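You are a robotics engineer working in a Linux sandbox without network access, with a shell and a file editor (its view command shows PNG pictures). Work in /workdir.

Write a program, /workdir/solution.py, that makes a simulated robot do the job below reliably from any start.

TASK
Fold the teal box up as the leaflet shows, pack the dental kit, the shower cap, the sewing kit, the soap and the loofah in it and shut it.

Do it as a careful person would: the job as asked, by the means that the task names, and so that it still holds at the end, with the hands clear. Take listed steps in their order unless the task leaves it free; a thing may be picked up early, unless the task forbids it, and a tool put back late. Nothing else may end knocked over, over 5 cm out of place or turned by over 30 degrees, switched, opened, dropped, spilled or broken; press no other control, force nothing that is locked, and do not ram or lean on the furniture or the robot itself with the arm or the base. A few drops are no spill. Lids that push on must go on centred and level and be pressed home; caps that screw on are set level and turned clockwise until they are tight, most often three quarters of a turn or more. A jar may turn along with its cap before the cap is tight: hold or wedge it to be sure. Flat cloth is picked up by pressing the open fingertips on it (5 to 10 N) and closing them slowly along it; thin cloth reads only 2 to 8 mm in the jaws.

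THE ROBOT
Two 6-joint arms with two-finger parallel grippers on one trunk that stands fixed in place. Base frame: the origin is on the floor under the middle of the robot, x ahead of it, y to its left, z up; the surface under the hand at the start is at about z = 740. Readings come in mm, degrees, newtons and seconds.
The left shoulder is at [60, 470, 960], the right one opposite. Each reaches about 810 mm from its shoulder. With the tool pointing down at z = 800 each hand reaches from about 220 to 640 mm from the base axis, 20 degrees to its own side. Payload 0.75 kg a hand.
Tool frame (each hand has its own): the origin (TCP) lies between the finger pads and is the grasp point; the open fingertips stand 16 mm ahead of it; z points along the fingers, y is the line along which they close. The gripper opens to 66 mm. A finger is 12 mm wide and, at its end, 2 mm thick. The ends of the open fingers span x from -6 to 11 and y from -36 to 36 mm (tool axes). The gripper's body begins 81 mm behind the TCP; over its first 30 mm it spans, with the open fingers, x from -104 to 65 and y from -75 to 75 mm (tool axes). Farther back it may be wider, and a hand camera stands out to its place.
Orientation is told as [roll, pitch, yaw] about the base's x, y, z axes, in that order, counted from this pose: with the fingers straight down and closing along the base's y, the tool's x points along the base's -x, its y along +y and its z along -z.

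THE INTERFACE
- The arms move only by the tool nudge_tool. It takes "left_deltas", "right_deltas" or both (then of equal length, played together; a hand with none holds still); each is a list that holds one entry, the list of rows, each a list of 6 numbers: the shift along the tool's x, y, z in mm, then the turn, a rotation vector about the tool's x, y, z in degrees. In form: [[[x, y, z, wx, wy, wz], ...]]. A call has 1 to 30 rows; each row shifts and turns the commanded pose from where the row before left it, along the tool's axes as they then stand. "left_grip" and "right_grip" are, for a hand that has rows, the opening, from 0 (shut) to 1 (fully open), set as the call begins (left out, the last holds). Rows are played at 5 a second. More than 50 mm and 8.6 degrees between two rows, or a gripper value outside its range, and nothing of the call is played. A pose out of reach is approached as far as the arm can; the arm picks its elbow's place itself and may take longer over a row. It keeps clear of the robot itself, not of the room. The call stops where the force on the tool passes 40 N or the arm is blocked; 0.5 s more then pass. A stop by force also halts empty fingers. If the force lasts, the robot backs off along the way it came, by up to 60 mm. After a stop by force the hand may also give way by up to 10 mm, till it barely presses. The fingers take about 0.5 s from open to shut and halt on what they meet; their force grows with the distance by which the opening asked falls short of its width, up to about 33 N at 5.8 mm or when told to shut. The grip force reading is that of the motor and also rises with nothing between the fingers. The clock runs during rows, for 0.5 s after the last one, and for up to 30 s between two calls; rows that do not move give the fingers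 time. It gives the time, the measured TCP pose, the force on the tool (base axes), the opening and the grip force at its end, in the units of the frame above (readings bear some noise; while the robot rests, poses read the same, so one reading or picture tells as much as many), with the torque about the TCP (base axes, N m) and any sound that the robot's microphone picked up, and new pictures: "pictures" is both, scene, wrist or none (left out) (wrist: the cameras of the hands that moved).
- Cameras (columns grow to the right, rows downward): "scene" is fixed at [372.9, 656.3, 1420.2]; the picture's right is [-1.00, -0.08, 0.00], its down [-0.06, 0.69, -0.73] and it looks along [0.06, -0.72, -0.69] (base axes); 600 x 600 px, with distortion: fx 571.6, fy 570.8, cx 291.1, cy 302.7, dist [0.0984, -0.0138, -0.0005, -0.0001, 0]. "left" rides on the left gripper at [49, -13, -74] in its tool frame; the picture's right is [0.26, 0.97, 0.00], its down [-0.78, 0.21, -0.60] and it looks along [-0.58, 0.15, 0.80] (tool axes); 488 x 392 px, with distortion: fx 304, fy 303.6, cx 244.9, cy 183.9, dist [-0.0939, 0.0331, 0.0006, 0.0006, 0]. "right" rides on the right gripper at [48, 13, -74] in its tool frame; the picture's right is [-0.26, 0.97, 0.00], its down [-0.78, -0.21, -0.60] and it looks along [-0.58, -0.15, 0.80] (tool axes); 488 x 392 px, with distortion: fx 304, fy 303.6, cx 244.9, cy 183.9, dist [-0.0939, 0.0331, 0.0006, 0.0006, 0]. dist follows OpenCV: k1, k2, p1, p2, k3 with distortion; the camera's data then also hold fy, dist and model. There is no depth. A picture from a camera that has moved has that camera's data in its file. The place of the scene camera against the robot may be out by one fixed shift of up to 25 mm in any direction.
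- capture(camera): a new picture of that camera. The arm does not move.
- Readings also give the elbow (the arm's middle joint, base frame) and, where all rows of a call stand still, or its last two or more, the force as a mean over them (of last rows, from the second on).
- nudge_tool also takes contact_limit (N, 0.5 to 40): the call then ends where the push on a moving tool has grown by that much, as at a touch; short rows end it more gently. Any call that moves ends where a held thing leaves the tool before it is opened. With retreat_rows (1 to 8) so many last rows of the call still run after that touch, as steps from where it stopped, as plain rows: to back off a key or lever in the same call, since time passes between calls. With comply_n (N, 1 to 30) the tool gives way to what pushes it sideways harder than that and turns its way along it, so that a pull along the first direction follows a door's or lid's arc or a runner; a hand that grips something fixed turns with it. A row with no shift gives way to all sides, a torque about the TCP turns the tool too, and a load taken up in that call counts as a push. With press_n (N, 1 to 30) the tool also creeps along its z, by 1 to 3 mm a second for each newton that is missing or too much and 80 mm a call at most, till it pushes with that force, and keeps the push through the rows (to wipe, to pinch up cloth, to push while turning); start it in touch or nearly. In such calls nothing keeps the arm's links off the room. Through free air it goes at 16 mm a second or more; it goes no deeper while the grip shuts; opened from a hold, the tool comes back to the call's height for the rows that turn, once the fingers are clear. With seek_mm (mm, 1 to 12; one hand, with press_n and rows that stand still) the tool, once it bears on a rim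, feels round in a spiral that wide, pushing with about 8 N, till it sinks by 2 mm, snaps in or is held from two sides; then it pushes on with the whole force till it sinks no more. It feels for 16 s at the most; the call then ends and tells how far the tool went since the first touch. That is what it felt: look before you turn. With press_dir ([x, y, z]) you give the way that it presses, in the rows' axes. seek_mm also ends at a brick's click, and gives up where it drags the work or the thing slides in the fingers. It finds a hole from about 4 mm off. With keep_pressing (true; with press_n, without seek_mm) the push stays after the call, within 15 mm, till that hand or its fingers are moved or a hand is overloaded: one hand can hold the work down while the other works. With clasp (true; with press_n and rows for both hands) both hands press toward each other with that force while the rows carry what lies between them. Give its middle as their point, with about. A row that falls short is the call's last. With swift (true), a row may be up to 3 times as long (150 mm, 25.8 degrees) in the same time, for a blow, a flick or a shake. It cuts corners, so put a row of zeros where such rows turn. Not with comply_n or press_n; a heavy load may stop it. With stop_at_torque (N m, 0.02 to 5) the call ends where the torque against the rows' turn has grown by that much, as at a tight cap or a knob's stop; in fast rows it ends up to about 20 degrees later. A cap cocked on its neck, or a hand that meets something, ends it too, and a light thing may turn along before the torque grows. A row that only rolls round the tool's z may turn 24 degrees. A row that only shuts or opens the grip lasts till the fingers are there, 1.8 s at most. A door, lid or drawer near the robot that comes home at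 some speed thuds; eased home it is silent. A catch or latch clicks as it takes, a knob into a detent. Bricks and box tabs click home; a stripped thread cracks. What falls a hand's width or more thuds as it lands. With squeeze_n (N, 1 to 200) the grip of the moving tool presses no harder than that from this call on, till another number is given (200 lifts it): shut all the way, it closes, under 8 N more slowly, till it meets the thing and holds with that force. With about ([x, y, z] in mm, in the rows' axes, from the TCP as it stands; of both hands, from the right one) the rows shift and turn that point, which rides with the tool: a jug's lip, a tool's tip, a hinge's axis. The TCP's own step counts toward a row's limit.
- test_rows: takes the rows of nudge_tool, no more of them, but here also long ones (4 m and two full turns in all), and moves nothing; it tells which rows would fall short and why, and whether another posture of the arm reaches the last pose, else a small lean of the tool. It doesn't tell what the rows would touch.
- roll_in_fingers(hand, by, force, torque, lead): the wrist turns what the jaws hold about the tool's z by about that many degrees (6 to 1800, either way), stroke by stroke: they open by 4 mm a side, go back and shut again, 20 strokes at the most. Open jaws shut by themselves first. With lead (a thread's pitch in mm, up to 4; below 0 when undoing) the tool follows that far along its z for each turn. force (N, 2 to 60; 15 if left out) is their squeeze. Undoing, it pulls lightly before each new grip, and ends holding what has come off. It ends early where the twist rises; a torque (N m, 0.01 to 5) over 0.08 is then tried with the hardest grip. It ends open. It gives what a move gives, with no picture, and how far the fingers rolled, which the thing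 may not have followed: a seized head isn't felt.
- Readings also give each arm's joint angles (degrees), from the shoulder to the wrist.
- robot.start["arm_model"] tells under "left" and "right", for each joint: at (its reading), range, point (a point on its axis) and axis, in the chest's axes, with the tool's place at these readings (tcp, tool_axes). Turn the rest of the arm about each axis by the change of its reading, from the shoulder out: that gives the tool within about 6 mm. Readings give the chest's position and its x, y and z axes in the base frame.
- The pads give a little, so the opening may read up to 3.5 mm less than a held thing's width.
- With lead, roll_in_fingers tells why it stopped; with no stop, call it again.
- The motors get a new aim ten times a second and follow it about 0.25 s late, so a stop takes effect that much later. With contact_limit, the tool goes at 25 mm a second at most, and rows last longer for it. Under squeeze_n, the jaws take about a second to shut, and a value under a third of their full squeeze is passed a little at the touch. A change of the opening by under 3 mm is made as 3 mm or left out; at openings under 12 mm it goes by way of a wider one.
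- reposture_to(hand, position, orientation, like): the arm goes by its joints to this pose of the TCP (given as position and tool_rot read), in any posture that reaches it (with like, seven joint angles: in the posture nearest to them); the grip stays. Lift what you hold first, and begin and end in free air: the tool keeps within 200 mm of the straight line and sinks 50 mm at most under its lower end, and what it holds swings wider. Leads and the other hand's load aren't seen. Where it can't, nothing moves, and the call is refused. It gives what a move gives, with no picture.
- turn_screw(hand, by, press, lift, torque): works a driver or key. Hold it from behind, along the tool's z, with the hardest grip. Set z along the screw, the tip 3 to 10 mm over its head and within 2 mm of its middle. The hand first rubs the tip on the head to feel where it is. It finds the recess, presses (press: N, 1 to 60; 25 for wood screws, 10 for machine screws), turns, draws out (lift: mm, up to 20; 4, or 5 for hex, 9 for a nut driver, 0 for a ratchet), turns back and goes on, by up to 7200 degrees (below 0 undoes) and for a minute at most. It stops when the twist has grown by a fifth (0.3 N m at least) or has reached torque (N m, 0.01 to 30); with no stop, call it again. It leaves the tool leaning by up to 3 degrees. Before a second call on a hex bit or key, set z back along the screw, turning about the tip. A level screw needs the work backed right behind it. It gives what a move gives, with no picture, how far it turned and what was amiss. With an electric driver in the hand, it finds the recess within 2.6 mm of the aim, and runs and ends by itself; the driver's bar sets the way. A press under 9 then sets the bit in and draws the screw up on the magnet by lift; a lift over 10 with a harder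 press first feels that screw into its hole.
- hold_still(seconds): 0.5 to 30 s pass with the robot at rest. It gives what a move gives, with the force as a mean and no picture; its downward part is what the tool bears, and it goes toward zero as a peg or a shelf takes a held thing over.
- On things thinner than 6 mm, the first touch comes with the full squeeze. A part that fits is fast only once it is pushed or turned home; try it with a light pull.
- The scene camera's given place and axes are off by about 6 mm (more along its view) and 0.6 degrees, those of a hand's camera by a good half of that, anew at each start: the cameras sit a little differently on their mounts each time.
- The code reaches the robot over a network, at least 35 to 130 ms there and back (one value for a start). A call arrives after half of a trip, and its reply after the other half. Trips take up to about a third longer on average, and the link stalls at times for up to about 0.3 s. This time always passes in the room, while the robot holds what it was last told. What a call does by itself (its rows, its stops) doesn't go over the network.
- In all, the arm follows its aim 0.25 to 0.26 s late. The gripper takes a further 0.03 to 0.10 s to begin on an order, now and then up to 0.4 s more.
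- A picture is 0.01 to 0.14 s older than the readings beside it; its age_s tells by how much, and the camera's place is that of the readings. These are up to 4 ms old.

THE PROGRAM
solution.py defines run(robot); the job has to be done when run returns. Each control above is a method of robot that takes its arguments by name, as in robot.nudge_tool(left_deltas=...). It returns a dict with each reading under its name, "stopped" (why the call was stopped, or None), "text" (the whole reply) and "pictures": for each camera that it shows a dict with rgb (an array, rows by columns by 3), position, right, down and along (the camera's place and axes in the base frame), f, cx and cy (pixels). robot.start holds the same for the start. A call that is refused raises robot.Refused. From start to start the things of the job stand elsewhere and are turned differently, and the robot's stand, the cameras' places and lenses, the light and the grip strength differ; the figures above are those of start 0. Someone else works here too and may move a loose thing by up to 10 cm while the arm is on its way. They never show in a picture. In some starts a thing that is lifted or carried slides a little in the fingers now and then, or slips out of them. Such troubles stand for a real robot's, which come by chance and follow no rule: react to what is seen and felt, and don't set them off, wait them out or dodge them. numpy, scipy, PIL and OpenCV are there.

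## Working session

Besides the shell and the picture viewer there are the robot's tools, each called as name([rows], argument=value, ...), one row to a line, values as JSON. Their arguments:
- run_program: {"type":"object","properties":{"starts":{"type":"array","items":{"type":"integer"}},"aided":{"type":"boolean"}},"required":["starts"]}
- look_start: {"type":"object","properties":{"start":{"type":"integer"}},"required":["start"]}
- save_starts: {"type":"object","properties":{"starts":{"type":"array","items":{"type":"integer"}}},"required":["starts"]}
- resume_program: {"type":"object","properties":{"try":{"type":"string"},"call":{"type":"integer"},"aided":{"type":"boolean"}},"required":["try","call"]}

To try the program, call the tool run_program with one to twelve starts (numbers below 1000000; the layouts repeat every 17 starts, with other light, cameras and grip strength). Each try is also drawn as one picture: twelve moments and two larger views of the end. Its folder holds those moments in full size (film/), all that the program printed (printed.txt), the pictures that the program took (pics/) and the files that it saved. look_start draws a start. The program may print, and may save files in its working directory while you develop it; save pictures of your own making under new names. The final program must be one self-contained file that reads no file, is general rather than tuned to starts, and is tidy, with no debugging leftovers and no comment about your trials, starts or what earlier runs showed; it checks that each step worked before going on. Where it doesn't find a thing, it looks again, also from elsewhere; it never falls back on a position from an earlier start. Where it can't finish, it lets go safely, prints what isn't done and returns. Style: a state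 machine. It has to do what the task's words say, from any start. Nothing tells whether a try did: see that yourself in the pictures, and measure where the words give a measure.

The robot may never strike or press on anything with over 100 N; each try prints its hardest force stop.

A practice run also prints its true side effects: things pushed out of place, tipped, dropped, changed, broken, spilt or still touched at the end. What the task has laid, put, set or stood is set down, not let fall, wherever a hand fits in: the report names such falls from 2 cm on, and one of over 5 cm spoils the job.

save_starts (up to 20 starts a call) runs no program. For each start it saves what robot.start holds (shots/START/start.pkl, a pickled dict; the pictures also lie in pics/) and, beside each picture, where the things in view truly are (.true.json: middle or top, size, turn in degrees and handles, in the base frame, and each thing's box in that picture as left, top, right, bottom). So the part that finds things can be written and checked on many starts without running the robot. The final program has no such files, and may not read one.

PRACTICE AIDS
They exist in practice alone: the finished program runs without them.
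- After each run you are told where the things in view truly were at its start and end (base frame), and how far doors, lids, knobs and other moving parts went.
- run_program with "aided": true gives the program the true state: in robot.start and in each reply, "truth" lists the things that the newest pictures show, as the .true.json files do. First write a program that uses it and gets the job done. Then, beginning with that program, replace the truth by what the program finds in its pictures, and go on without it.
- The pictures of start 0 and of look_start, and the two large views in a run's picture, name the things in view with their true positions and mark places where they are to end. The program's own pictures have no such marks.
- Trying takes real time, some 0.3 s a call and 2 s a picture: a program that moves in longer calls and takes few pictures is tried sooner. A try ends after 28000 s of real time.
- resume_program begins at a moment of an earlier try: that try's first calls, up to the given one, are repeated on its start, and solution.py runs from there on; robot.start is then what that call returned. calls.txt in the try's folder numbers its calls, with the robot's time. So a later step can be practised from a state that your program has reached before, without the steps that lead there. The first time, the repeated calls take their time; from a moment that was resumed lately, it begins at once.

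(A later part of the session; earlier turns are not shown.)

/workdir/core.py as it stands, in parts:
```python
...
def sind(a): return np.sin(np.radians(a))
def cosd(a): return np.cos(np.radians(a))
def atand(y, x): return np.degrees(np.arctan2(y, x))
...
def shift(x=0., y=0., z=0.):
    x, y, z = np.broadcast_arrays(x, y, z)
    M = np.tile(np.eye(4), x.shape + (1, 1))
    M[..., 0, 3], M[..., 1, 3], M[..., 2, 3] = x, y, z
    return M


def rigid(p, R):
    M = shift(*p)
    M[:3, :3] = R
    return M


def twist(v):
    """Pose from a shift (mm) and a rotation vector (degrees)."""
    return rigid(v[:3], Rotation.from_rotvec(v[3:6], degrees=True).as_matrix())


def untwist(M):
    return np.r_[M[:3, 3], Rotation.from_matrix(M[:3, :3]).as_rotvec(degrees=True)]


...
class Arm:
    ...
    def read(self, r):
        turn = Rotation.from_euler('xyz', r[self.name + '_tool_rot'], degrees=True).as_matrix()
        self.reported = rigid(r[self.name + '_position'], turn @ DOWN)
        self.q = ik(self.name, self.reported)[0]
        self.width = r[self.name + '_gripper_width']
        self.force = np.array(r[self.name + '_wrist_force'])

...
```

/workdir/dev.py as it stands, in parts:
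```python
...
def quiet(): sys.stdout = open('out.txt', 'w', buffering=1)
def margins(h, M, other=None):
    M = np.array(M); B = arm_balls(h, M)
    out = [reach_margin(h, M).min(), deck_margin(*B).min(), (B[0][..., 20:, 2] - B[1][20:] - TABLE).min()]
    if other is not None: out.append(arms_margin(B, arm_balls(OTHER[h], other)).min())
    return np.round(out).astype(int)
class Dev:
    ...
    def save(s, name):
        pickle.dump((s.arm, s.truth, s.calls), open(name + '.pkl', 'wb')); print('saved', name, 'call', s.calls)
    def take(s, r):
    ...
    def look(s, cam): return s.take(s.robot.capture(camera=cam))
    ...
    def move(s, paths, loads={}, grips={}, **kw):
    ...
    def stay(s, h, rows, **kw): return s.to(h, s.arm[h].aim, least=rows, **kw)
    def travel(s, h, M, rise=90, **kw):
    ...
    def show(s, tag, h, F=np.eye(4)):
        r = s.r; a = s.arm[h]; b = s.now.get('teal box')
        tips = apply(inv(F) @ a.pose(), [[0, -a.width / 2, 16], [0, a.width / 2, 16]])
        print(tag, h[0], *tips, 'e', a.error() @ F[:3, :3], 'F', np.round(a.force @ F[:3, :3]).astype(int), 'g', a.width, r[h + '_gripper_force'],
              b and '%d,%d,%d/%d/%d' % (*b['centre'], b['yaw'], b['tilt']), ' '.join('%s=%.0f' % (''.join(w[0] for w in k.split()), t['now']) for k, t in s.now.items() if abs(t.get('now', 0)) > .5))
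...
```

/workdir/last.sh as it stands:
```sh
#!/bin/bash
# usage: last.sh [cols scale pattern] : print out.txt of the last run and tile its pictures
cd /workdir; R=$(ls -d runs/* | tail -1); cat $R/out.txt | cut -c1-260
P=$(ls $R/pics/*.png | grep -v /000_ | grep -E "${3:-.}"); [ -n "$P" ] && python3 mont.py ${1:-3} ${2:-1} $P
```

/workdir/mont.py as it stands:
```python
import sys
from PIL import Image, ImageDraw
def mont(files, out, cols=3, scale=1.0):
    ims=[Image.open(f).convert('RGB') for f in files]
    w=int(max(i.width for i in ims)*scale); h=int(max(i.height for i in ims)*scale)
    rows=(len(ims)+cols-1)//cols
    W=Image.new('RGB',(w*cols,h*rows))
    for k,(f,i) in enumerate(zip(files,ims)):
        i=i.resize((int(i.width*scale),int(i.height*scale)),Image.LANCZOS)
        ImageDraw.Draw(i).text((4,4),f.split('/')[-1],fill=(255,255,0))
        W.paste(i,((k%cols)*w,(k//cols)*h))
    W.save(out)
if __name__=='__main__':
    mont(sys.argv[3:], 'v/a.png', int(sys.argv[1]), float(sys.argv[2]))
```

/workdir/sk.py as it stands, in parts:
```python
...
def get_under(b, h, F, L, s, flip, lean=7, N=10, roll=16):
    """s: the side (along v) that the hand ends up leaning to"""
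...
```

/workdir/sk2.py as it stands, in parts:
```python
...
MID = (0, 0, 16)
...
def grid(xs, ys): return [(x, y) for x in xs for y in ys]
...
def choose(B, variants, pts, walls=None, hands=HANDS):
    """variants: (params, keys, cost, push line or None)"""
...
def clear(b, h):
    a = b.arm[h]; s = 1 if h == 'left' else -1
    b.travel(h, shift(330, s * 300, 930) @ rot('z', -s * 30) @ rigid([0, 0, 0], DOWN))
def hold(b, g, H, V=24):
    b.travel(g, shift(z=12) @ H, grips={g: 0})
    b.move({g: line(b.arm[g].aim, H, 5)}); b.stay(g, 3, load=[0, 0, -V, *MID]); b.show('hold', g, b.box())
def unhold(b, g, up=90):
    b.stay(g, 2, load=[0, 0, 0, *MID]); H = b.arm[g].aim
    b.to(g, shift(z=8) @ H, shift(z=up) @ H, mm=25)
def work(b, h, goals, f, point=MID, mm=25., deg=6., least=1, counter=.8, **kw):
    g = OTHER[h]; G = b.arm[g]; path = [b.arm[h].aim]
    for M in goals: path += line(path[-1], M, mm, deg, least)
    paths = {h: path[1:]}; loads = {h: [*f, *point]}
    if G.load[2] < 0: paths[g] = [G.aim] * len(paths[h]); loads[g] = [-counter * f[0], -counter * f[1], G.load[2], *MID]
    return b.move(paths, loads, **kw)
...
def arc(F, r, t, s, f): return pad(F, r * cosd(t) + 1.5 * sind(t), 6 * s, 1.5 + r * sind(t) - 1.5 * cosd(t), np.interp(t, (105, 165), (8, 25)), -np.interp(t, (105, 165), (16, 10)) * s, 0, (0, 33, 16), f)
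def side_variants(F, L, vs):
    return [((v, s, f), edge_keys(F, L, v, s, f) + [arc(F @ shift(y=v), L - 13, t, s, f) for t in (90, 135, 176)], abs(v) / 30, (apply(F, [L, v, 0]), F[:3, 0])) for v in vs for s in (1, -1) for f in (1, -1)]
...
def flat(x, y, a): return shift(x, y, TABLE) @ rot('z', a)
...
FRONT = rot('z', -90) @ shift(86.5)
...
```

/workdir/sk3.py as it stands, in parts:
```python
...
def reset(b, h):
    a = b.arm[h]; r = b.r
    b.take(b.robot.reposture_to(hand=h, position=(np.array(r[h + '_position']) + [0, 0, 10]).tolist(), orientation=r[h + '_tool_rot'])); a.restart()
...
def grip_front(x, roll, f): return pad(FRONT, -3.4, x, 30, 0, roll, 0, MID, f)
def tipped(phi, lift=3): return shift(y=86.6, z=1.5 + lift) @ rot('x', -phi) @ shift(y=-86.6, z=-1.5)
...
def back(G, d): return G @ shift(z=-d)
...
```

View /workdir/v/a.png

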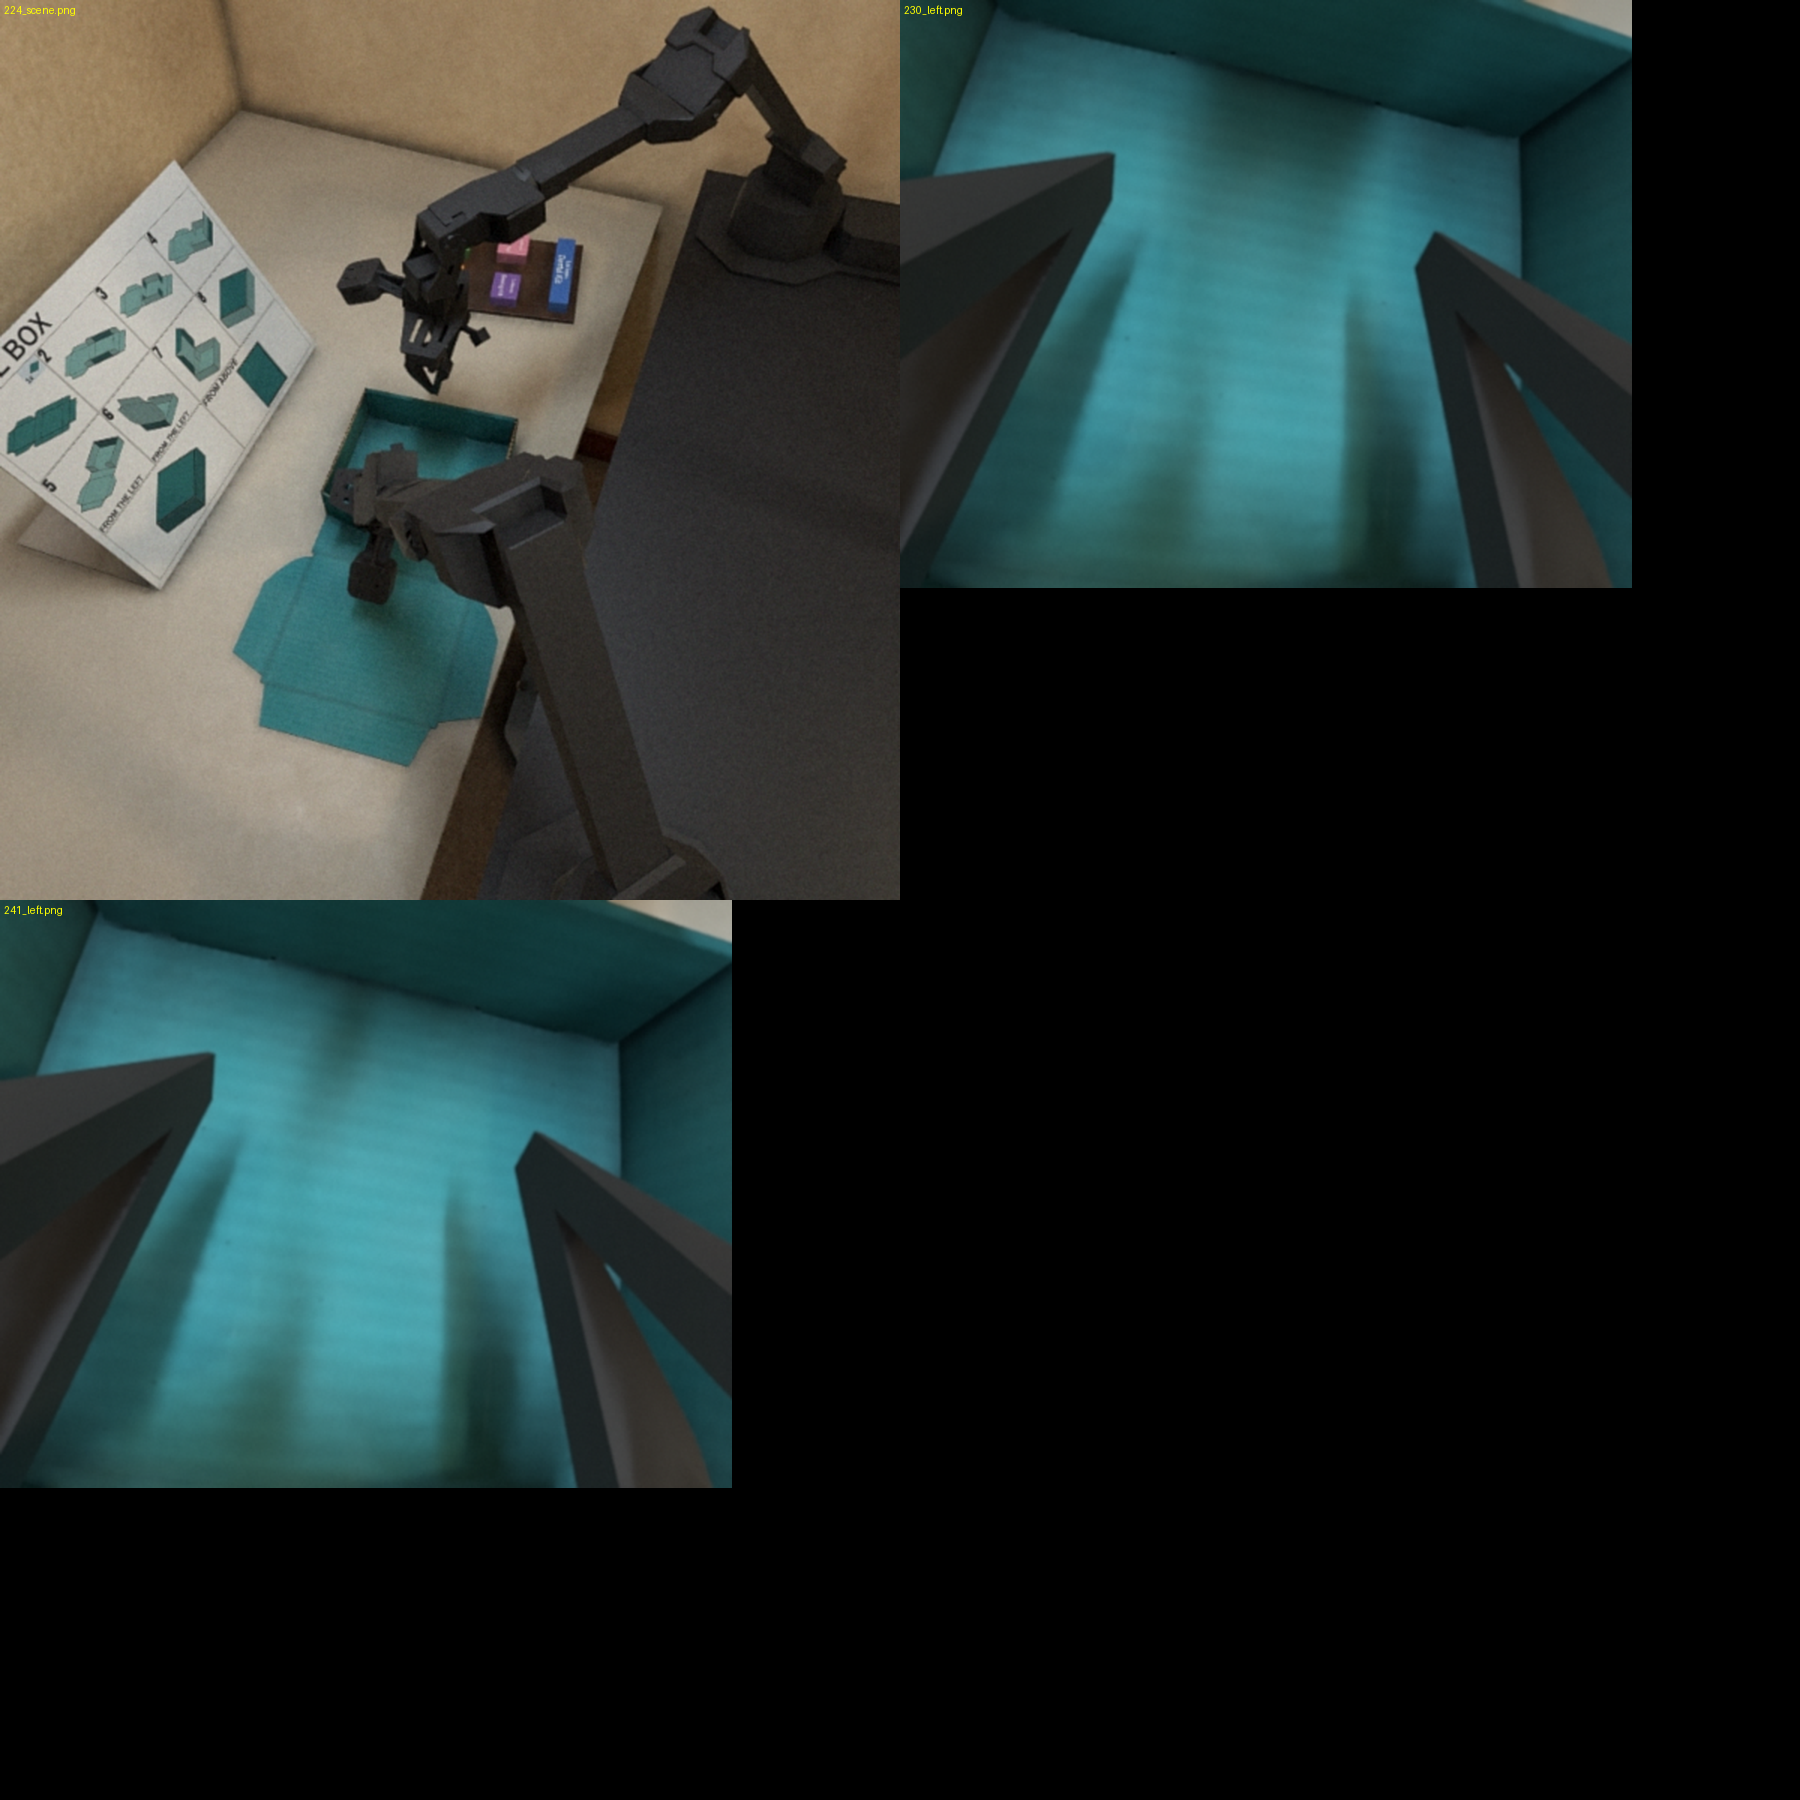

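```bash
cd /workdir && grep -E "over|pinch|down|open|free|>>" runs/048_start7/out.txt | tail -22 | cut -c1-200
cat > solution.py <<'EOF'
import sys; sys.path.insert(0, '/workdir')
from sk3 import *
def run(robot):
    quiet()
    b = Dev(robot, state=pickle.load(open('/workdir/runs/048_start7/over.pkl', 'rb'))); b.calls = 176
    b.take(robot.nudge_tool(left_deltas=[[[0, 0, -25, 0, 0, 0]] * 3])); reset(b, 'left'); reset(b, 'right')
    clear(b, 'left'); h = 'right'
    B = b.box(); F = B @ FRONT
    def fine(tag):
        a = [b.truth[k]['now'] for k in ('front wall', 'wall top', 'inner wall')]; c = np.cumsum(a); L = np.array([51.1, 6.8, 52.8])
        print('   ', tag, a, 'tab y %.2f z %.2f' % (-86.5 - L @ cosd(c), 1.5 + L @ sind(c)), [b.truth[k]['now'] for k in ('left side', 'right side', 'left front ear', 'right front ear')], 'inner wall' in b.now)
    def do(*a, **k):
        try: b.to(*a, **k)
        except Blocked: pass
    P = lambda w, lean=0, v=0: pad(F, -3.4, v, w, lean, 0, 0, MID, 1)
    b.travel(h, P(70), grips={h: 40}); do(h, P(6), mm=10); b.show('at', h, F); fine('')
    for g in (12, 0):
        do(h, P(6), least=5, grip=g); b.show('pinch', h, F); fine('')
    for lean in (-3, -6, -9):
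        do(h, P(6, lean), least=3); b.show('lean', h, F); fine('')
    do(h, P(6, 0), least=3); b.show('lean', h, F); fine('')
    do(h, P(6, 0), least=3, grip=30); b.show('open', h, F); fine('')
    do(h, P(70)); b.show('free', h, F); fine('')
    b.travel('left', B @ shift(0, -45, 40) @ rot('x', -40) @ rot('z', 90) @ rigid([0, 0, 0], DOWN), grips={'left': 66}) if False else None
    clear(b, h)
    b.travel('left', B @ shift(20, -35, 35) @ rot('x', -35) @ rot('z', 90) @ rigid([0, 0, 0], DOWN), grips={'left': 66}); b.look('left'); fine('seen')
EOF
```

```text
free r [ 62.2   0.8 114.9] [ -3.8   1.  114.3] e [ 2.1  1.  -5.4] F [ 5 -6 -2] g 66.0 0.1 394,46,741/6/0 iw=8 rbe=76 wt=48 lbe=76 fw=40 rs=80 ls=75 rfe=75
over r [61.2  0.8 81.3] [-4.6  1.1 81.2] e [-0.1  1.  -0.6] F [ 9 -7  0] g 65.8 0.0 394,46,741/6/0 iw=9 wt=65 fw=62 rbe=76 lbe=76 rfe=82 lfe=80 rs=78
over r [39.7  1.3 72.8] [-26.1   1.4  72.9] e [-0.5  1.3  0.7] F [ 9 -8  3] g 65.8 0.1 394,46,741/6/0 iw=10 wt=70 fw=76 rbe=76 rfe=92 lbe=76 lfe=98 rs=78
over r [30.2  1.5 65.4] [-35.8   1.3  65.9] e [-4.3  1.4  3.5] F [ 8 -8  6] g 66.0 0.1 394,46,741/6/0 wt=71 iw=13 fw=84 rbe=76 rfe=104 lbe=76 lfe=112 rs=81
over r [25.7  1.2 57.4] [-40.3   1.2  58.3] e [-6.6  1.   5.8] F [ 2 -3  8] g 66.0 0.0 394,46,741/6/0 wt=76 iw=15 fw=87 rfe=108 rbe=76 lbe=76 lfe=120 rs=86
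over r [28.3  2.1 49.3] [-37.1   1.3  50.2] e [-4.9  1.5 11.3] F [-3  2 20] g 65.5 0.2 394,46,741/6/0 wt=88 iw=17 fw=83 rfe=89 lfe=111 rbe=76 lbe=76 rs=90
over r [27.6  3.2 47.6] [-37.3   1.6  49.4] e [-9.   2.1 22.2] F [-2 -1 28] g 65.0 0.0 394,46,741/6/0 wt=85 iw=21 fw=83 rfe=89 lfe=110 rbe=76 lbe=76 rs=90
over r [28.5  3.1 46.6] [-37.4   1.5  49.2] e [-16.1   1.8  30.3] F [-8  2 22] g 66.0 0.1 394,46,741/6/0 wt=84 iw=22 fw=84 rfe=89 lfe=110 rbe=76 lbe=76 rs=90
saved over call 165
pinch r [ 7.2  2.  47.2] [-37.3   1.7  48.7] e [-11.1   1.5  28. ] F [ 14 -14  26] g 44.5 8.5 394,46,741/6/0 iw=25 wt=82 fw=84 rfe=89 lfe=109 rbe=76 lbe=76 rs=90 ls=92
pinch r [ 6.   2.  45.9] [-37.2   1.8  47.1] e [-11.7   1.6  26.5] F [ 10 -10  22] g 43.2 18.9 394,46,741/6/0 iw=35 wt=75 fw=85 rfe=89 lfe=107 rbe=76 lbe=76 rs=90 ls=92
pinch r [ 0.9  2.8 41.9] [-27.3   2.9  42.5] e [-9.5  2.6 24.2] F [ 12 -12  24] g 28.2 20.8 394,47,741/6/0 wt=37 iw=89 fw=91 rfe=100 lfe=104 rbe=76 lbe=76 rs=89 ls=92
pinch r [ 0.9  2.9 40.8] [-26.6   2.8  41.4] e [-9.1  2.6 25.1] F [ 6 -6 24] g 27.5 18.9 395,47,741/6/0 wt=38 iw=91 fw=91 rfe=99 lfe=102 rbe=76 lbe=76 rs=89 ls=92
   >> stopped in row 4 (right hand): the held thing left the tool; the commanded pose is now the measured one
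pinch r [ 2.   1.9 18.8] [-12.5   1.9  18.8] e [0. 0. 0.] F [ 9 -7  0] g 14.5 20.5 395,46,742/6/0 iw=96 fw=89 wt=75 rfe=90 lfe=90 rbe=76 lbe=76 rs=89 ls=88
down r [ 0.6  3.6 18.4] [-7.9  3.7 18.4] e [ 1.7  1.7 -0.4] F [0 2 4] g 8.5 21.1 396,48,741/6/0 iw=109 fw=90 wt=71 lfe=90 rbe=76 lbe=76 rs=89 ls=88
open r [21.3  3.3 19.1] [-28.9   3.6  19.3] e [1.5 1.5 0.4] F [ 0  0 -5] g 50.2 0.1 396,48,741/6/0 iw=109 fw=90 wt=70 lfe=90 rbe=76 lbe=76 rs=89 ls=88
free r [ 19.1   4.  107.2] [-31.1   4.5 108.1] e [-0.5  2.1  8.8] F [ 0 -1 -3] g 50.2 0.1 396,48,741/6/0 wt=70 rbe=76 lbe=76 iw=108 fw=90 rs=89 ls=88 lfe=90
```

resume_program(try="runs/048_start7", call=176, aided=true)

```text
start 7: the program ran to its end; ended at 440 s after 17 calls; force stops 0; side effects: none; picture: runs/052_start7/film.png
truly, at the start (base frame, mm): teal box middle [379.0, 50.0, 741.0], turned 11.0 degrees; dental kit middle [334.0, -379.0, 758.0], turned 101.0 degrees; teal box inside top [379.0, 52.0, 743.0], turned 11.0 degrees; shower cap middle [424.0, -411.0, 758.0], turned 101.0 degrees; sewing kit middle [406.0, -317.0, 756.0], turned 101.0 degrees; soap middle [510.0, -395.0, 757.0], turned 101.0 degrees; loofah middle [492.0, -300.0, 759.0], turned 101.0 degrees; teal box left front ear middle [277.0, -85.0, 741.0], turned to -0.0 degrees (shut 90.0, open 0.0); teal box left side middle [255.0, 25.0, 741.0], turned to 0.0 degrees (shut 90.0, open 0.0); teal box front wall middle [402.0, -60.0, 741.0], turned to -0.0 degrees (shut 90.0, open 0.0); teal box wall top middle [407.0, -88.0, 741.0], turned to -0.0 degrees (shut 90.0, open 0.0); teal box inner wall middle [413.0, -116.0, 741.0], turned to -0.0 degrees (shut 90.0, open 0.0); teal box left back ear middle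 [233.0, 135.0, 741.0], turned to 0.0 degrees (shut 90.0, open 0.0); teal box back wall middle [357.0, 160.0, 741.0], turned to -0.0 degrees (shut 90.0, open 0.0); teal box right front ear middle [526.0, -35.0, 741.0], turned to -0.0 degrees (shut 90.0, open 0.0); teal box right side middle [504.0, 75.0, 741.0], turned to 0.0 degrees (shut 90.0, open 0.0)
truly, at the end (base frame, mm): teal box middle [394.0, 50.0, 742.0], turned 6.0 degrees; dental kit middle [334.0, -379.0, 758.0], turned 101.0 degrees; teal box inside top [394.0, 51.0, 743.0], turned 6.0 degrees; shower cap middle [424.0, -411.0, 758.0], turned 101.0 degrees; sewing kit middle [406.0, -317.0, 756.0], turned 101.0 degrees; soap middle [510.0, -395.0, 757.0], turned 101.0 degrees; loofah middle [492.0, -300.0, 759.0], turned 101.0 degrees; teal box inner wall middle [403.0, -30.0, 769.0], turned to 101.8 degrees (shut 90.0, open 0.0); teal box wall top middle [404.0, -33.0, 793.0], turned to 77.2 degrees (shut 90.0, open 0.0); teal box front wall middle [404.0, -37.0, 767.0], turned to 89.6 degrees (shut 90.0, open 0.0); teal box right side middle [496.0, 61.0, 767.0], turned to 89.3 degrees (shut 90.0, open 0.0); teal box left side middle [293.0, 38.0, 767.0], turned to 88.6 degrees (shut 90.0, open 0.0); teal box right back ear middle [458.0, 148.0, 767.0], turned to 75.8 degrees (shut 90.0, open 0.0); teal box back wall middle [382.0, 161.0, 742.0], turned to -0.1 degrees (shut 90.0, open 0.0); teal box left back ear middle [310.0, 131.0, 768.0], turned to 75.9 degrees (shut 90.0, open 0.0); sundries board middle [425.0, -362.0, 744.0], turned 101.0 degrees
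truly, parts that move: teal box left front ear turns from 90 (shut) to 0 (open) degrees: -0 at the start, -0 to -0 on the way, -0 at the end; teal box left side turns from 90 (shut) to 0 (open) degrees: 0 at the start, 0 to 88.7 on the way, 88.6 at the end; teal box front wall turns from 90 (shut) to 0 (open) degrees: -0 at the start, -0 to 90.5 on the way, 89.6 at the end; teal box wall top turns from 90 (shut) to 0 (open) degrees: -0 at the start, -0 to 77.2 on the way, 77.2 at the end; teal box inner wall turns from 90 (shut) to 0 (open) degrees: -0 at the start, -0 to 109.5 on the way, 101.8 at the end; teal box left back ear turns from 90 (shut) to 0 (open) degrees: 0 at the start, 0 to 76.1 on the way, 75.9 at the end; teal box back wall turns from 90 (shut) to 0 (open) degrees: -0 at the start, -0.9 to 1.1 on the way, -0.1 at the end; teal box right front ear turns from 90 (shut) to 0 (open) degrees: -0 at the start, -0 to -0 on the way, -0 at the end
```

```bash
cd /workdir && ./last.sh 2 1.5 left | grep -v arrive
```

```text
at r [-24.1   1.9   6.3] [16.1  2.2  5.8] e [-0.4  1.8  0.1] F [-2  1  3] g 40.2 0.1 396,48,742/6/0 fw=90 iw=108 wt=70 rs=89 ls=88 rbe=76 lbe=76
     [89.8, 69.7, 108.4] tab y -78.37 z 2.22 [88.3, 89.3, 109.9, 89.2] True
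pinch r [-10.1   2.4   5.9] [2.1 2.5 5.7] e [-0.3  2.2 -0.2] F [-1  2  2] g 12.2 0.0 396,49,742/6/0 fw=90 iw=108 wt=70 rs=89 ls=88 rbe=76 lbe=76
     [89.8, 69.7, 108.4] tab y -78.37 z 2.22 [88.3, 89.3, 109.9, 89.2] True
pinch r [-7.9  2.6  5.7] [0.6 2.7 5.6] e [-0.   2.4 -0.3] F [-1  0  2] g 8.5 21.1 396,49,742/6/0 fw=90 iw=110 wt=71 rs=89 ls=88 rbe=76 lbe=76
     [90.0, 70.6, 109.5] tab y -80.18 z 2.06 [88.4, 89.3, 109.9, 89.2] True
lean r [-8.2  2.4  7. ] [0.2 2.5 7.3] e [-0.4  2.3  1.1] F [11 -9  3] g 8.5 20.9 395,50,742/6/1 fw=90 iw=107 wt=73 rs=89 ls=88 rbe=76 lbe=76 bw=1
     [90.0, 73.2, 107.1] tab y -80.27 z 1.77 [88.5, 89.3, 109.9, 89.2] True
lean r [-9.4  3.4  7.2] [-0.6  3.4  8. ] e [-1.3  3.2  1.6] F [10 -8  3] g 8.8 21.2 396,51,743/6/1 fw=90 iw=105 wt=75 rs=89 ls=89 rbe=76 lbe=76 bw=1
     [90.4, 75.4, 104.9] tab y -80.20 z 1.47 [88.6, 89.3, 109.9, 89.2] True
lean r [-9.5  3.5  7.9] [-0.6  3.5  9.1] e [-1.3  3.3  2.5] F [11 -9  4] g 9.0 21.4 396,51,743/6/1 fw=90 iw=103 wt=77 rs=89 ls=89 rbe=76 lbe=76 bw=1
     [90.5, 77.2, 103.2] tab y -80.24 z 1.25 [88.7, 89.3, 109.9, 89.2] True
lean r [-9.2  1.9  4.6] [-0.7  2.   4.5] e [-1.4  1.7 -1.4] F [-11  10  -3] g 8.5 21.3 394,51,742/6/1 fw=90 iw=103 wt=77 rs=89 ls=89 rbe=76 lbe=76 bw=-1
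     [89.7, 77.1, 103.2] tab y -80.15 z 1.35 [88.7, 89.3, 109.9, 89.2] True
open r [-19.1   1.3   4.8] [11.4  1.5  4.6] e [-0.4  1.2 -1.3] F [-3  3 -3] g 30.5 0.0 394,50,742/6/0 fw=90 iw=102 wt=77 rs=89 ls=89 rbe=76 lbe=76
     [89.6, 77.2, 101.8] tab y -78.95 z 1.37 [88.6, 89.3, 109.9, 89.2] True
free r [-17.8  -0.   66.1] [12.7  0.2 65.8] e [ 0.9 -0.  -4.1] F [-1  1 -4] g 30.5 0.0 394,50,742/6/0 wt=77 iw=102 fw=90 rs=89 ls=89 rbe=76 lbe=76
     [89.6, 77.2, 101.8] tab y -78.95 z 1.37 [88.6, 89.3, 109.9, 89.2] True
    seen [89.6, 77.2, 101.8] tab y -78.95 z 1.37 [88.6, 89.3, 109.9, 89.2] True
```

```bash
cd /workdir
python3 - <<'EOF'
s=open('solution.py').read()
i=s.index("    b.travel('left', B @ shift(0, -45")
s=s[:i]+'''    F = b.box() @ FRONT
    Q = lambda u, w, v=0: pad(F, u, v, w, 0, 0, 90, MID, 1)
    b.travel(h, Q(-5, 70), grips={h: 0}); b.to(h, Q(-5, 55), mm=5); b.show('on', h, F); fine('')
    for n in (6, 12, 18, 24):
        do(h, Q(-5, 55), least=4, load=[0, 0, -n, *MID]); b.show('press%d' % n, h, F); fine('')
    do(h, Q(-5, 65), load=[0, 0, 0, *MID], mm=5); b.show('off', h, F); fine('')
    do(h, Q(-5, 100)); b.show('free', h, F); fine(''); b.save('home')
'''
open('solution.py','w').write(s)
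EOF
```

```text
(no output)
```

resume_program(try="runs/048_start7", call=176, aided=true)

```text
start 7: the program ran to its end; ended at 444 s after 23 calls; force stops 0; side effects: none; picture: runs/053_start7/film.png
truly, at the start (base frame, mm): teal box middle [379.0, 50.0, 741.0], turned 11.0 degrees; dental kit middle [334.0, -379.0, 758.0], turned 101.0 degrees; teal box inside top [379.0, 52.0, 743.0], turned 11.0 degrees; shower cap middle [424.0, -411.0, 758.0], turned 101.0 degrees; sewing kit middle [406.0, -317.0, 756.0], turned 101.0 degrees; soap middle [510.0, -395.0, 757.0], turned 101.0 degrees; loofah middle [492.0, -300.0, 759.0], turned 101.0 degrees; teal box left front ear middle [277.0, -85.0, 741.0], turned to -0.0 degrees (shut 90.0, open 0.0); teal box left side middle [255.0, 25.0, 741.0], turned to 0.0 degrees (shut 90.0, open 0.0); teal box front wall middle [402.0, -60.0, 741.0], turned to -0.0 degrees (shut 90.0, open 0.0); teal box wall top middle [407.0, -88.0, 741.0], turned to -0.0 degrees (shut 90.0, open 0.0); teal box inner wall middle [413.0, -116.0, 741.0], turned to -0.0 degrees (shut 90.0, open 0.0); teal box left back ear middle [233.0, 135.0, 741.0], turned to 0.0 degrees (shut 90.0, open 0.0); teal box back wall middle [357.0, 160.0, 741.0], turned to -0.0 degrees (shut 90.0, open 0.0); teal box right front ear middle [526.0, -35.0, 741.0], turned to -0.0 degrees (shut 90.0, open 0.0); teal box right side middle [504.0, 75.0, 741.0], turned to 0.0 degrees (shut 90.0, open 0.0)
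truly, at the end (base frame, mm): teal box middle [393.0, 49.0, 742.0], turned 6.0 degrees; dental kit middle [334.0, -379.0, 758.0], turned 101.0 degrees; teal box inside top [393.0, 50.0, 743.0], turned 6.0 degrees; shower cap middle [424.0, -411.0, 758.0], turned 101.0 degrees; sewing kit middle [406.0, -317.0, 756.0], turned 101.0 degrees; teal box wall top middle [403.0, -35.0, 792.0], turned to 91.0 degrees (shut 90.0, open 0.0); teal box inner wall middle [402.0, -31.0, 767.0], turned to 88.2 degrees (shut 90.0, open 0.0); teal box front wall middle [403.0, -38.0, 767.0], turned to 89.4 degrees (shut 90.0, open 0.0); teal box right side middle [495.0, 60.0, 767.0], turned to 89.3 degrees (shut 90.0, open 0.0); teal box left side middle [292.0, 37.0, 767.0], turned to 89.3 degrees (shut 90.0, open 0.0); teal box lid middle [369.0, 266.0, 741.0], turned to 0.1 degrees (shut 90.0, open 0.0); teal box right back ear middle [457.0, 146.0, 767.0], turned to 75.8 degrees (shut 90.0, open 0.0); teal box left back ear middle [310.0, 130.0, 767.0], turned to 75.9 degrees (shut 90.0, open 0.0); teal box lid flap middle [357.0, 368.0, 742.0], turned to 0.0 degrees (shut 90.0, open 0.0); teal box left lid wing middle [252.0, 257.0, 742.0], turned to 0.1 degrees (shut 90.0, open 0.0); teal box back wall middle [381.0, 160.0, 742.0], turned to -0.2 degrees (shut 90.0, open 0.0)
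truly, parts that move: teal box left front ear turns from 90 (shut) to 0 (open) degrees: -0 at the start, -0 to -0 on the way, -0 at the end; teal box left side turns from 90 (shut) to 0 (open) degrees: 0 at the start, 0 to 89.3 on the way, 89.3 at the end; teal box front wall turns from 90 (shut) to 0 (open) degrees: -0 at the start, -0 to 90.5 on the way, 89.4 at the end; teal box wall top turns from 90 (shut) to 0 (open) degrees: -0 at the start, -0 to 91 on the way, 91 at the end; teal box inner wall turns from 90 (shut) to 0 (open) degrees: -0 at the start, -0 to 109.5 on the way, 88.2 at the end; teal box left back ear turns from 90 (shut) to 0 (open) degrees: 0 at the start, 0 to 76.1 on the way, 75.9 at the end; teal box back wall turns from 90 (shut) to 0 (open) degrees: -0 at the start, -0.9 to 1.1 on the way, -0.2 at the end; teal box right front ear turns from 90 (shut) to 0 (open) degrees: -0 at the start, -0 to -0 on the way, -0 at the end
```

```bash
cd /workdir && ./last.sh 2 1.5 left | grep -v arrive | tail -20
```

```text
open r [-19.5   1.4   4.9] [11.   1.4  4.5] e [-0.7  1.2 -1.3] F [-4  3 -3] g 30.5 0.0 394,50,742/7/0 fw=90 iw=102 wt=77 rs=89 ls=89 rbe=76 lbe=76
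     [89.6, 77.2, 101.8] tab y -78.95 z 1.37 [88.6, 89.3, 109.9, 89.2] True
free r [-17.8   0.1  66.2] [12.7  0.2 66.1] e [ 0.9  0.1 -3.9] F [ 0  0 -5] g 30.5 0.0 394,50,742/7/0 wt=77 iw=102 fw=90 rs=89 ls=89 rbe=76 lbe=76
     [89.6, 77.2, 101.8] tab y -78.95 z 1.37 [88.6, 89.3, 109.9, 89.2] True
on r [-5.5 -0.  56.6] [-5.5 -0.  56.6] e [-0.2 -0.2  1.6] F [-1  2  4] g 0.0 15.2 394,50,742/7/0 wt=77 iw=102 fw=90 rs=89 ls=89 rbe=76 lbe=76
     [89.6, 77.2, 101.7] tab y -78.85 z 1.37 [88.6, 89.3, 109.9, 89.2] True
   >> heard: click, click
press6 r [-5.8  0.1 55.9] [-5.8  0.1 55.9] e [-0.5 -0.2  0.9] F [ 1  0 12] g 0.0 15.0 394,50,742/7/0 wt=82 iw=97 fw=90 rs=89 ls=89 rbe=76 lbe=76
     [89.8, 81.8, 97.3] tab y -78.94 z 0.80 [88.8, 89.3, 109.9, 89.2] True
press12 r [-5.8  0.  55.6] [-5.8  0.  55.6] e [-0.5 -0.2  0.6] F [-4  4 18] g 0.0 15.1 394,50,742/7/0 wt=84 iw=95 fw=90 rs=89 ls=89 rbe=76 lbe=76
     [89.6, 84.5, 94.7] tab y -78.99 z 0.51 [88.9, 89.3, 109.9, 89.2] True
press18 r [-5.9  0.3 54.8] [-5.9  0.3 54.8] e [-0.6  0.  -0.2] F [-7  8 25] g 0.0 14.5 394,50,742/7/0 wt=90 iw=89 fw=90 rs=89 ls=89 rbe=76 lbe=76
     [89.6, 90.1, 89.1] tab y -78.95 z -0.15 [89.2, 89.3, 109.9, 89.2] True
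press24 r [-5.6  0.  54.7] [-5.6  0.  54.7] e [-0.3 -0.2 -0.3] F [ 5 -5 26] g 0.0 15.4 394,50,742/7/0 wt=91 iw=88 fw=89 rs=89 ls=89 rbe=76 lbe=76
     [89.4, 91.0, 88.2] tab y -78.95 z -0.23 [89.3, 89.3, 109.9, 89.2] True
off r [-4.4 -1.3 62. ] [-4.4 -1.3 62. ] e [ 0.7 -1.4 -3. ] F [ 0  0 -4] g 0.0 14.6 393,49,742/6/0 wt=91 iw=88 fw=89 rs=89 ls=89 rbe=76 lbe=76
     [89.4, 91.0, 88.2] tab y -78.95 z -0.23 [89.3, 89.3, 109.9, 89.2] True
free r [-4.2 -1.5 96.9] [-4.2 -1.5 96.9] e [ 0.9 -1.6 -3.1] F [-1  0 -5] g 0.0 15.4 393,49,742/6/0 wt=91 iw=88 fw=89 rs=89 ls=89 rbe=76 lbe=76
     [89.4, 91.0, 88.2] tab y -78.95 z -0.23 [89.3, 89.3, 109.9, 89.2] True
saved home call 199
```

```bash
cd /workdir
cat > an11.py <<'EOF'
from sk3 import *
B = flat(393, 49, 6)
for goal in (flat(393,49,6), flat(400,-50,0), flat(400,-130,0)):
  res=[]
  for h in HANDS:
    for p in [(x, r, f) for x in (-80,-60, 0, 60,80) for r in (-60,-45, -30, -15, 0, 15, 30, 45,60) for f in (1, -1)]:
        G = grip_front(*p); d = untwist(inv(B) @ goal)
        K = [B @ twist(d * t) @ tipped(a) @ G for a, t in ((0,0),(15,0),(30,.1),(45,.3),(60,.6),(75,.9),(95,1),(75,1),(50,1))]
        res.append((margins(h, K).min(), h, p, margins(h,K)))
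  res.sort(key=lambda t:-t[0]); print(goal[:2,3]); [print('  ', r) for r in res[:5]]
EOF
python3 an11.py; grep -n "heard" -r runs/053_start7/calls.txt | head -3; python3 -c "
import pickle;s=pickle.load(open('/workdir/runs/053_start7/home.pkl','rb'));print(s[1]['lid'],s[1]['teal box'])"
```

```text
[393.  49.]
   (np.int64(20), 'left', (-80, 0, -1), array([ 20,  72, 121]))
   (np.int64(13), 'left', (-60, 0, -1), array([ 13,  89, 121]))
   (np.int64(1), 'left', (0, 15, -1), array([  1, 109, 122]))
   (np.int64(-4), 'left', (-80, -15, -1), array([ -4,  95, 114]))
   (np.int64(-6), 'left', (0, 60, 1), array([10, 33, -6]))
[400. -50.]
   (np.int64(20), 'left', (-80, 0, -1), array([ 20,  95, 121]))
   (np.int64(13), 'left', (-60, 0, -1), array([ 13, 114, 121]))
   (np.int64(4), 'left', (0, 15, -1), array([  4, 116, 122]))
   (np.int64(-4), 'left', (-80, -15, -1), array([ -4, 106, 114]))
   (np.int64(-6), 'left', (0, 60, 1), array([ 9, 33, -6]))
[ 400. -130.]
   (np.int64(20), 'left', (-80, 0, -1), array([ 20,  95, 121]))
   (np.int64(13), 'left', (-60, 0, -1), array([ 13, 114, 121]))
   (np.int64(5), 'left', (0, 15, 1), array([  5,  90, 114]))
   (np.int64(5), 'left', (0, 15, -1), array([  5, 116, 122]))
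   (np.int64(-4), 'left', (-80, -15, -1), array([ -4, 106, 114]))
{'name': 'teal box lid', 'centre': [369.0, 266.0, 741.0], 'moves': 'turns', 'axis': [0.99, 0.11, 0.0], 'pivot': [378.0, 185.0, 741.0], 'now': 0.1, 'shut_open': [90.0, 0.0]} {'name': 'teal box', 'centre': [393.0, 49.0, 742.0], 'size': [203.0, 173.0, 3.0], 'yaw': 6.0, 'tilt': 0, 'foot_top_z': [740.0, 743.0]}
```

```bash
cd /workdir && cat >> sk3.py <<'EOF'
def lid_frame(b):
    t = b.truth['lid']; return flat(*t['pivot'][:2], atand(t['axis'][1], t['axis'][0])) @ shift(y=-137.6)
def tip(b, goal, h, p, end=52):
    B = b.box(); G = grip_front(*p); d = untwist(inv(B) @ goal)
    at = lambda a: B @ twist(d * np.clip((a - 25) / 55, 0, 1)) @ tipped(a)
    clear(b, OTHER[h]); b.travel(h, B @ back(G, 50), grips={h: 40}); b.to(h, B @ G, mm=12); b.stay(h, 3, grip=0); b.show('pinch', h, B)
    for a, z in ((0, 40), (40, 80), (80, 88), (88, 96)):
        b.move({h: [at(t) @ G for t in np.linspace(a, z, 2 + (z - a) // 4)[1:]]}); b.show('tip%d' % z, h, at(z))
    b.look('scene'); b.stay(h, 5)
    b.move({h: [goal @ tipped(t) @ G for t in np.linspace(96, end, 10)[1:]]}); b.show('back', h, goal @ tipped(end))
    b.stay(h, 2, grip=45); b.to(h, goal @ tipped(end) @ back(G, 60)); b.show('free', h, goal @ tipped(end)); clear(b, h); b.look('scene')
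def wing(sx): return shift(97 * sx, 233) @ rot('z', 90 - 90 * sx)
FLAP = shift(0, 300.7) @ rot('z', 90)
LIDPTS = grid((-70, -35, 0, 35, 70), (160, 190, 220, 250, 280))
def flatten(b, h, F, s, flip, L=43.3, roll=16):
    z0, c = get_under(b, h, F, L, s, flip); R = F[:3, :3]; fl = np.array([flip, flip, 1])
    work(b, h, [pad(F, (L - 2) * cosd(t) + 1.5 * sind(t), 12.5 * s, z0 + L * sind(t), min(15, t), -roll * s, 10 * s, c, flip) for t in (12, 18, 25, 35, 45, 55)], R @ [-8, 0, 0], c * fl, mm=4, deg=4); b.show('th55', h, F)
    c = (0, 33, 16); r = L - 12
    for ts, f in (((78,), (-5, 0, -1)), ((95, 115), (-6, 0, -3)), ((130, 145), (-4, 0, -6)), ((160, 170, 176), (-1, 0, -9))):
        work(b, h, [arc(F, r, t, s, flip) for t in ts], R @ f, c * fl, mm=6, deg=4); b.show('arc%d' % ts[-1], h, F)
    b.stay(h, 10); b.show('held', h, F)
    work(b, h, [arc(F, r, t, s, flip) for t in (150, 125, 100, 80)], [0, 0, 0], mm=10)
    b.to(h, shift(z=55) @ b.arm[h].aim); b.show('free', h, F)
def do_lid_part(b, F, vs):
    h, (v, s, f), H = choose(lid_frame(b), side_variants(F, 43.3, vs), LIDPTS, [((0, 100), (103, 28))])
    clear(b, h); hold(b, OTHER[h], H, 20); flatten(b, h, lid_frame(b) @ F @ shift(y=v), s, f); unhold(b, OTHER[h]); clear(b, h)
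EOF
cat > solution.py <<'EOF'
import sys; sys.path.insert(0, '/workdir')
from sk3 import *
def run(robot):
    quiet()
    b = Dev(robot, state=pickle.load(open('/workdir/runs/053_start7/home.pkl', 'rb')))
    tip(b, flat(385, -120, 0), 'left', (-80, 0, -1)); b.save('tipped'); print(lid_frame(b)[:2, 3])
    do_lid_part(b, wing(1), (-25, 0, 25)); b.save('wing1'); b.look('scene')
    do_lid_part(b, wing(-1), (-25, 0, 25)); b.save('wing2'); b.look('scene')
    do_lid_part(b, FLAP, (-50, 0, 50)); b.save('flap'); b.look('scene')
EOF
python3 - <<'EOF'
import sys; sys.path.insert(0,'/workdir')
from sk3 import *
for B in (flat(385,-120,0), flat(385,-170,0)):
  for F,vs in ((wing(1),(-25,0,25)),(wing(-1),(-25,0,25)),(FLAP,(-50,0,50))):
    choose(B, side_variants(F, 43.3, vs), LIDPTS, [((0, 100), (103, 28))])
EOF
```

```text
choose left (25, 1, -1) ((-70, 250), 225, 35, 180) margin 28
choose right (25, 1, 1) ((70, 220), 0, 0, 0) margin 7
choose left (0, -1, 1) ((-70, 160), 180, 20, 270) margin 30
choose left (25, 1, -1) ((0, 250), 270, 20, 0) margin -14
choose right (-25, 1, 1) ((70, 250), 0, 0, 0) margin 8
choose left (0, -1, 1) ((-70, 160), 180, 20, 270) margin 30
```

resume_program(try="runs/053_start7", call=199, aided=true)

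```text
start 7: the program crashed; ended at 547 s after 45 calls; force stops 0; side effects: welcome lid is still touched; picture: runs/054_start7/film.png
truly, at the start (base frame, mm): teal box middle [379.0, 50.0, 741.0], turned 11.0 degrees; dental kit middle [334.0, -379.0, 758.0], turned 101.0 degrees; teal box inside top [379.0, 52.0, 743.0], turned 11.0 degrees; shower cap middle [424.0, -411.0, 758.0], turned 101.0 degrees; sewing kit middle [406.0, -317.0, 756.0], turned 101.0 degrees; soap middle [510.0, -395.0, 757.0], turned 101.0 degrees; loofah middle [492.0, -300.0, 759.0], turned 101.0 degrees; teal box left front ear middle [277.0, -85.0, 741.0], turned to -0.0 degrees (shut 90.0, open 0.0); teal box left side middle [255.0, 25.0, 741.0], turned to 0.0 degrees (shut 90.0, open 0.0); teal box front wall middle [402.0, -60.0, 741.0], turned to -0.0 degrees (shut 90.0, open 0.0); teal box wall top middle [407.0, -88.0, 741.0], turned to -0.0 degrees (shut 90.0, open 0.0); teal box inner wall middle [413.0, -116.0, 741.0], turned to -0.0 degrees (shut 90.0, open 0.0); teal box left back ear middle [233.0, 135.0, 741.0], turned to 0.0 degrees (shut 90.0, open 0.0); teal box back wall middle [357.0, 160.0, 741.0], turned to -0.0 degrees (shut 90.0, open 0.0); teal box right front ear middle [526.0, -35.0, 741.0], turned to -0.0 degrees (shut 90.0, open 0.0); teal box right side middle [504.0, 75.0, 741.0], turned to 0.0 degrees (shut 90.0, open 0.0)
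truly, at the end (base frame, mm): teal box middle [387.0, -103.0, 777.0], turned 2.0 degrees; dental kit middle [334.0, -379.0, 758.0], turned 101.0 degrees; teal box inside top [387.0, -101.0, 778.0], turned 2.0 degrees; shower cap middle [424.0, -411.0, 758.0], turned 101.0 degrees; soap middle [510.0, -395.0, 757.0], turned 101.0 degrees; loofah middle [492.0, -300.0, 759.0], turned 101.0 degrees; teal box left lid wing middle [262.0, 109.0, 742.0], turned to 0.7 degrees (shut 90.0, open 0.0); teal box lid middle [379.0, 110.0, 741.0], turned to 5.7 degrees (shut 90.0, open 0.0); teal box right lid wing middle [473.0, 117.0, 761.0], turned to 98.1 degrees (shut 90.0, open 0.0); teal box back wall middle [383.0, 3.0, 744.0], turned to 15.3 degrees (shut 90.0, open 0.0); teal box lid flap middle [375.0, 212.0, 742.0], turned to 0.3 degrees (shut 90.0, open 0.0); teal box right back ear middle [459.0, -7.0, 770.0], turned to 75.7 degrees (shut 90.0, open 0.0); teal box left back ear middle [307.0, -12.0, 771.0], turned to 75.7 degrees (shut 90.0, open 0.0); teal box right side middle [489.0, -90.0, 801.0], turned to 87.2 degrees (shut 90.0, open 0.0); teal box left side middle [283.0, -98.0, 801.0], turned to 84.4 degrees (shut 90.0, open 0.0); teal box right front ear middle [463.0, -171.0, 833.0], turned to 85.1 degrees (shut 90.0, open 0.0)
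truly, parts that move: teal box left front ear turns from 90 (shut) to 0 (open) degrees: -0 at the start, -0 to 83.3 on the way, 83 at the end; teal box left side turns from 90 (shut) to 0 (open) degrees: 0 at the start, 0 to 89.3 on the way, 84.4 at the end; teal box front wall turns from 90 (shut) to 0 (open) degrees: -0 at the start, -0 to 90.5 on the way, 51.8 at the end; teal box wall top turns from 90 (shut) to 0 (open) degrees: -0 at the start, -0 to 91.2 on the way, 48.3 at the end; teal box inner wall turns from 90 (shut) to 0 (open) degrees: -0 at the start, -0 to 117.3 on the way, 65.3 at the end; teal box left back ear turns from 90 (shut) to 0 (open) degrees: 0 at the start, 0 to 87.2 on the way, 75.7 at the end; teal box back wall turns from 90 (shut) to 0 (open) degrees: -0 at the start, -0.9 to 64.9 on the way, 15.3 at the end; teal box right front ear turns from 90 (shut) to 0 (open) degrees: -0 at the start, -0 to 85.2 on the way, 85.1 at the end
Traceback (most recent call last):
  File "solution.py", line 8, in run
    do_lid_part(b, wing(-1), (-25, 0, 25)); b.save('wing2'); b.look('scene')
    ~~~~~~~~~~~^^^^^^^^^^^^^^^^^^^^^^^^^^^
  File "/workdir/sk3.py", line 61, in do_lid_part
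    clear(b, h); hold(b, OTHER[h], H, 20); flatten(b, h, lid_frame(b) @ F @ shift(y=v), s, f); unhold(b, OTHER[h]); clear(b, h)
                                           ~~~~~~~^^^^^^^^^^^^^^^^^^^^^^^^^^^^^^^^^^^^^^^^^^^
  File "/workdir/sk3.py", line 51, in flatten
    z0, c = get_under(b, h, F, L, s, flip); R = F[:3, :3]; fl = np.array([flip, flip, 1])
            ~~~~~~~~~^^^^^^^^^^^^^^^^^^^^^
  File "/workdir/sk.py", line 24, in get_under
    b.to(h, P(L + 5, 0, 3, -10, c), mm=4); b.stay(h, 2, load=push(F, [0, 0, -7], c, flip))
    ~~~~^^^^^^^^^^^^^^^^^^^^^^^^^^^^^^^^^
  File "/workdir/dev.py", line 60, in to
    return s.move({h: path[1:]}, {h: load}, {} if grip is None else {h: grip}, **kw)
           ~~~~~~^^^^^^^^^^^^^^^^^^^^^^^^^^^^^^^^^^^^^^^^^^^^^^^^^^^^^^^^^^^^^^^^^^^
  File "/workdir/dev.py", line 55, in move
    raise Blocked(r['stopped'])
core.Blocked: None
```

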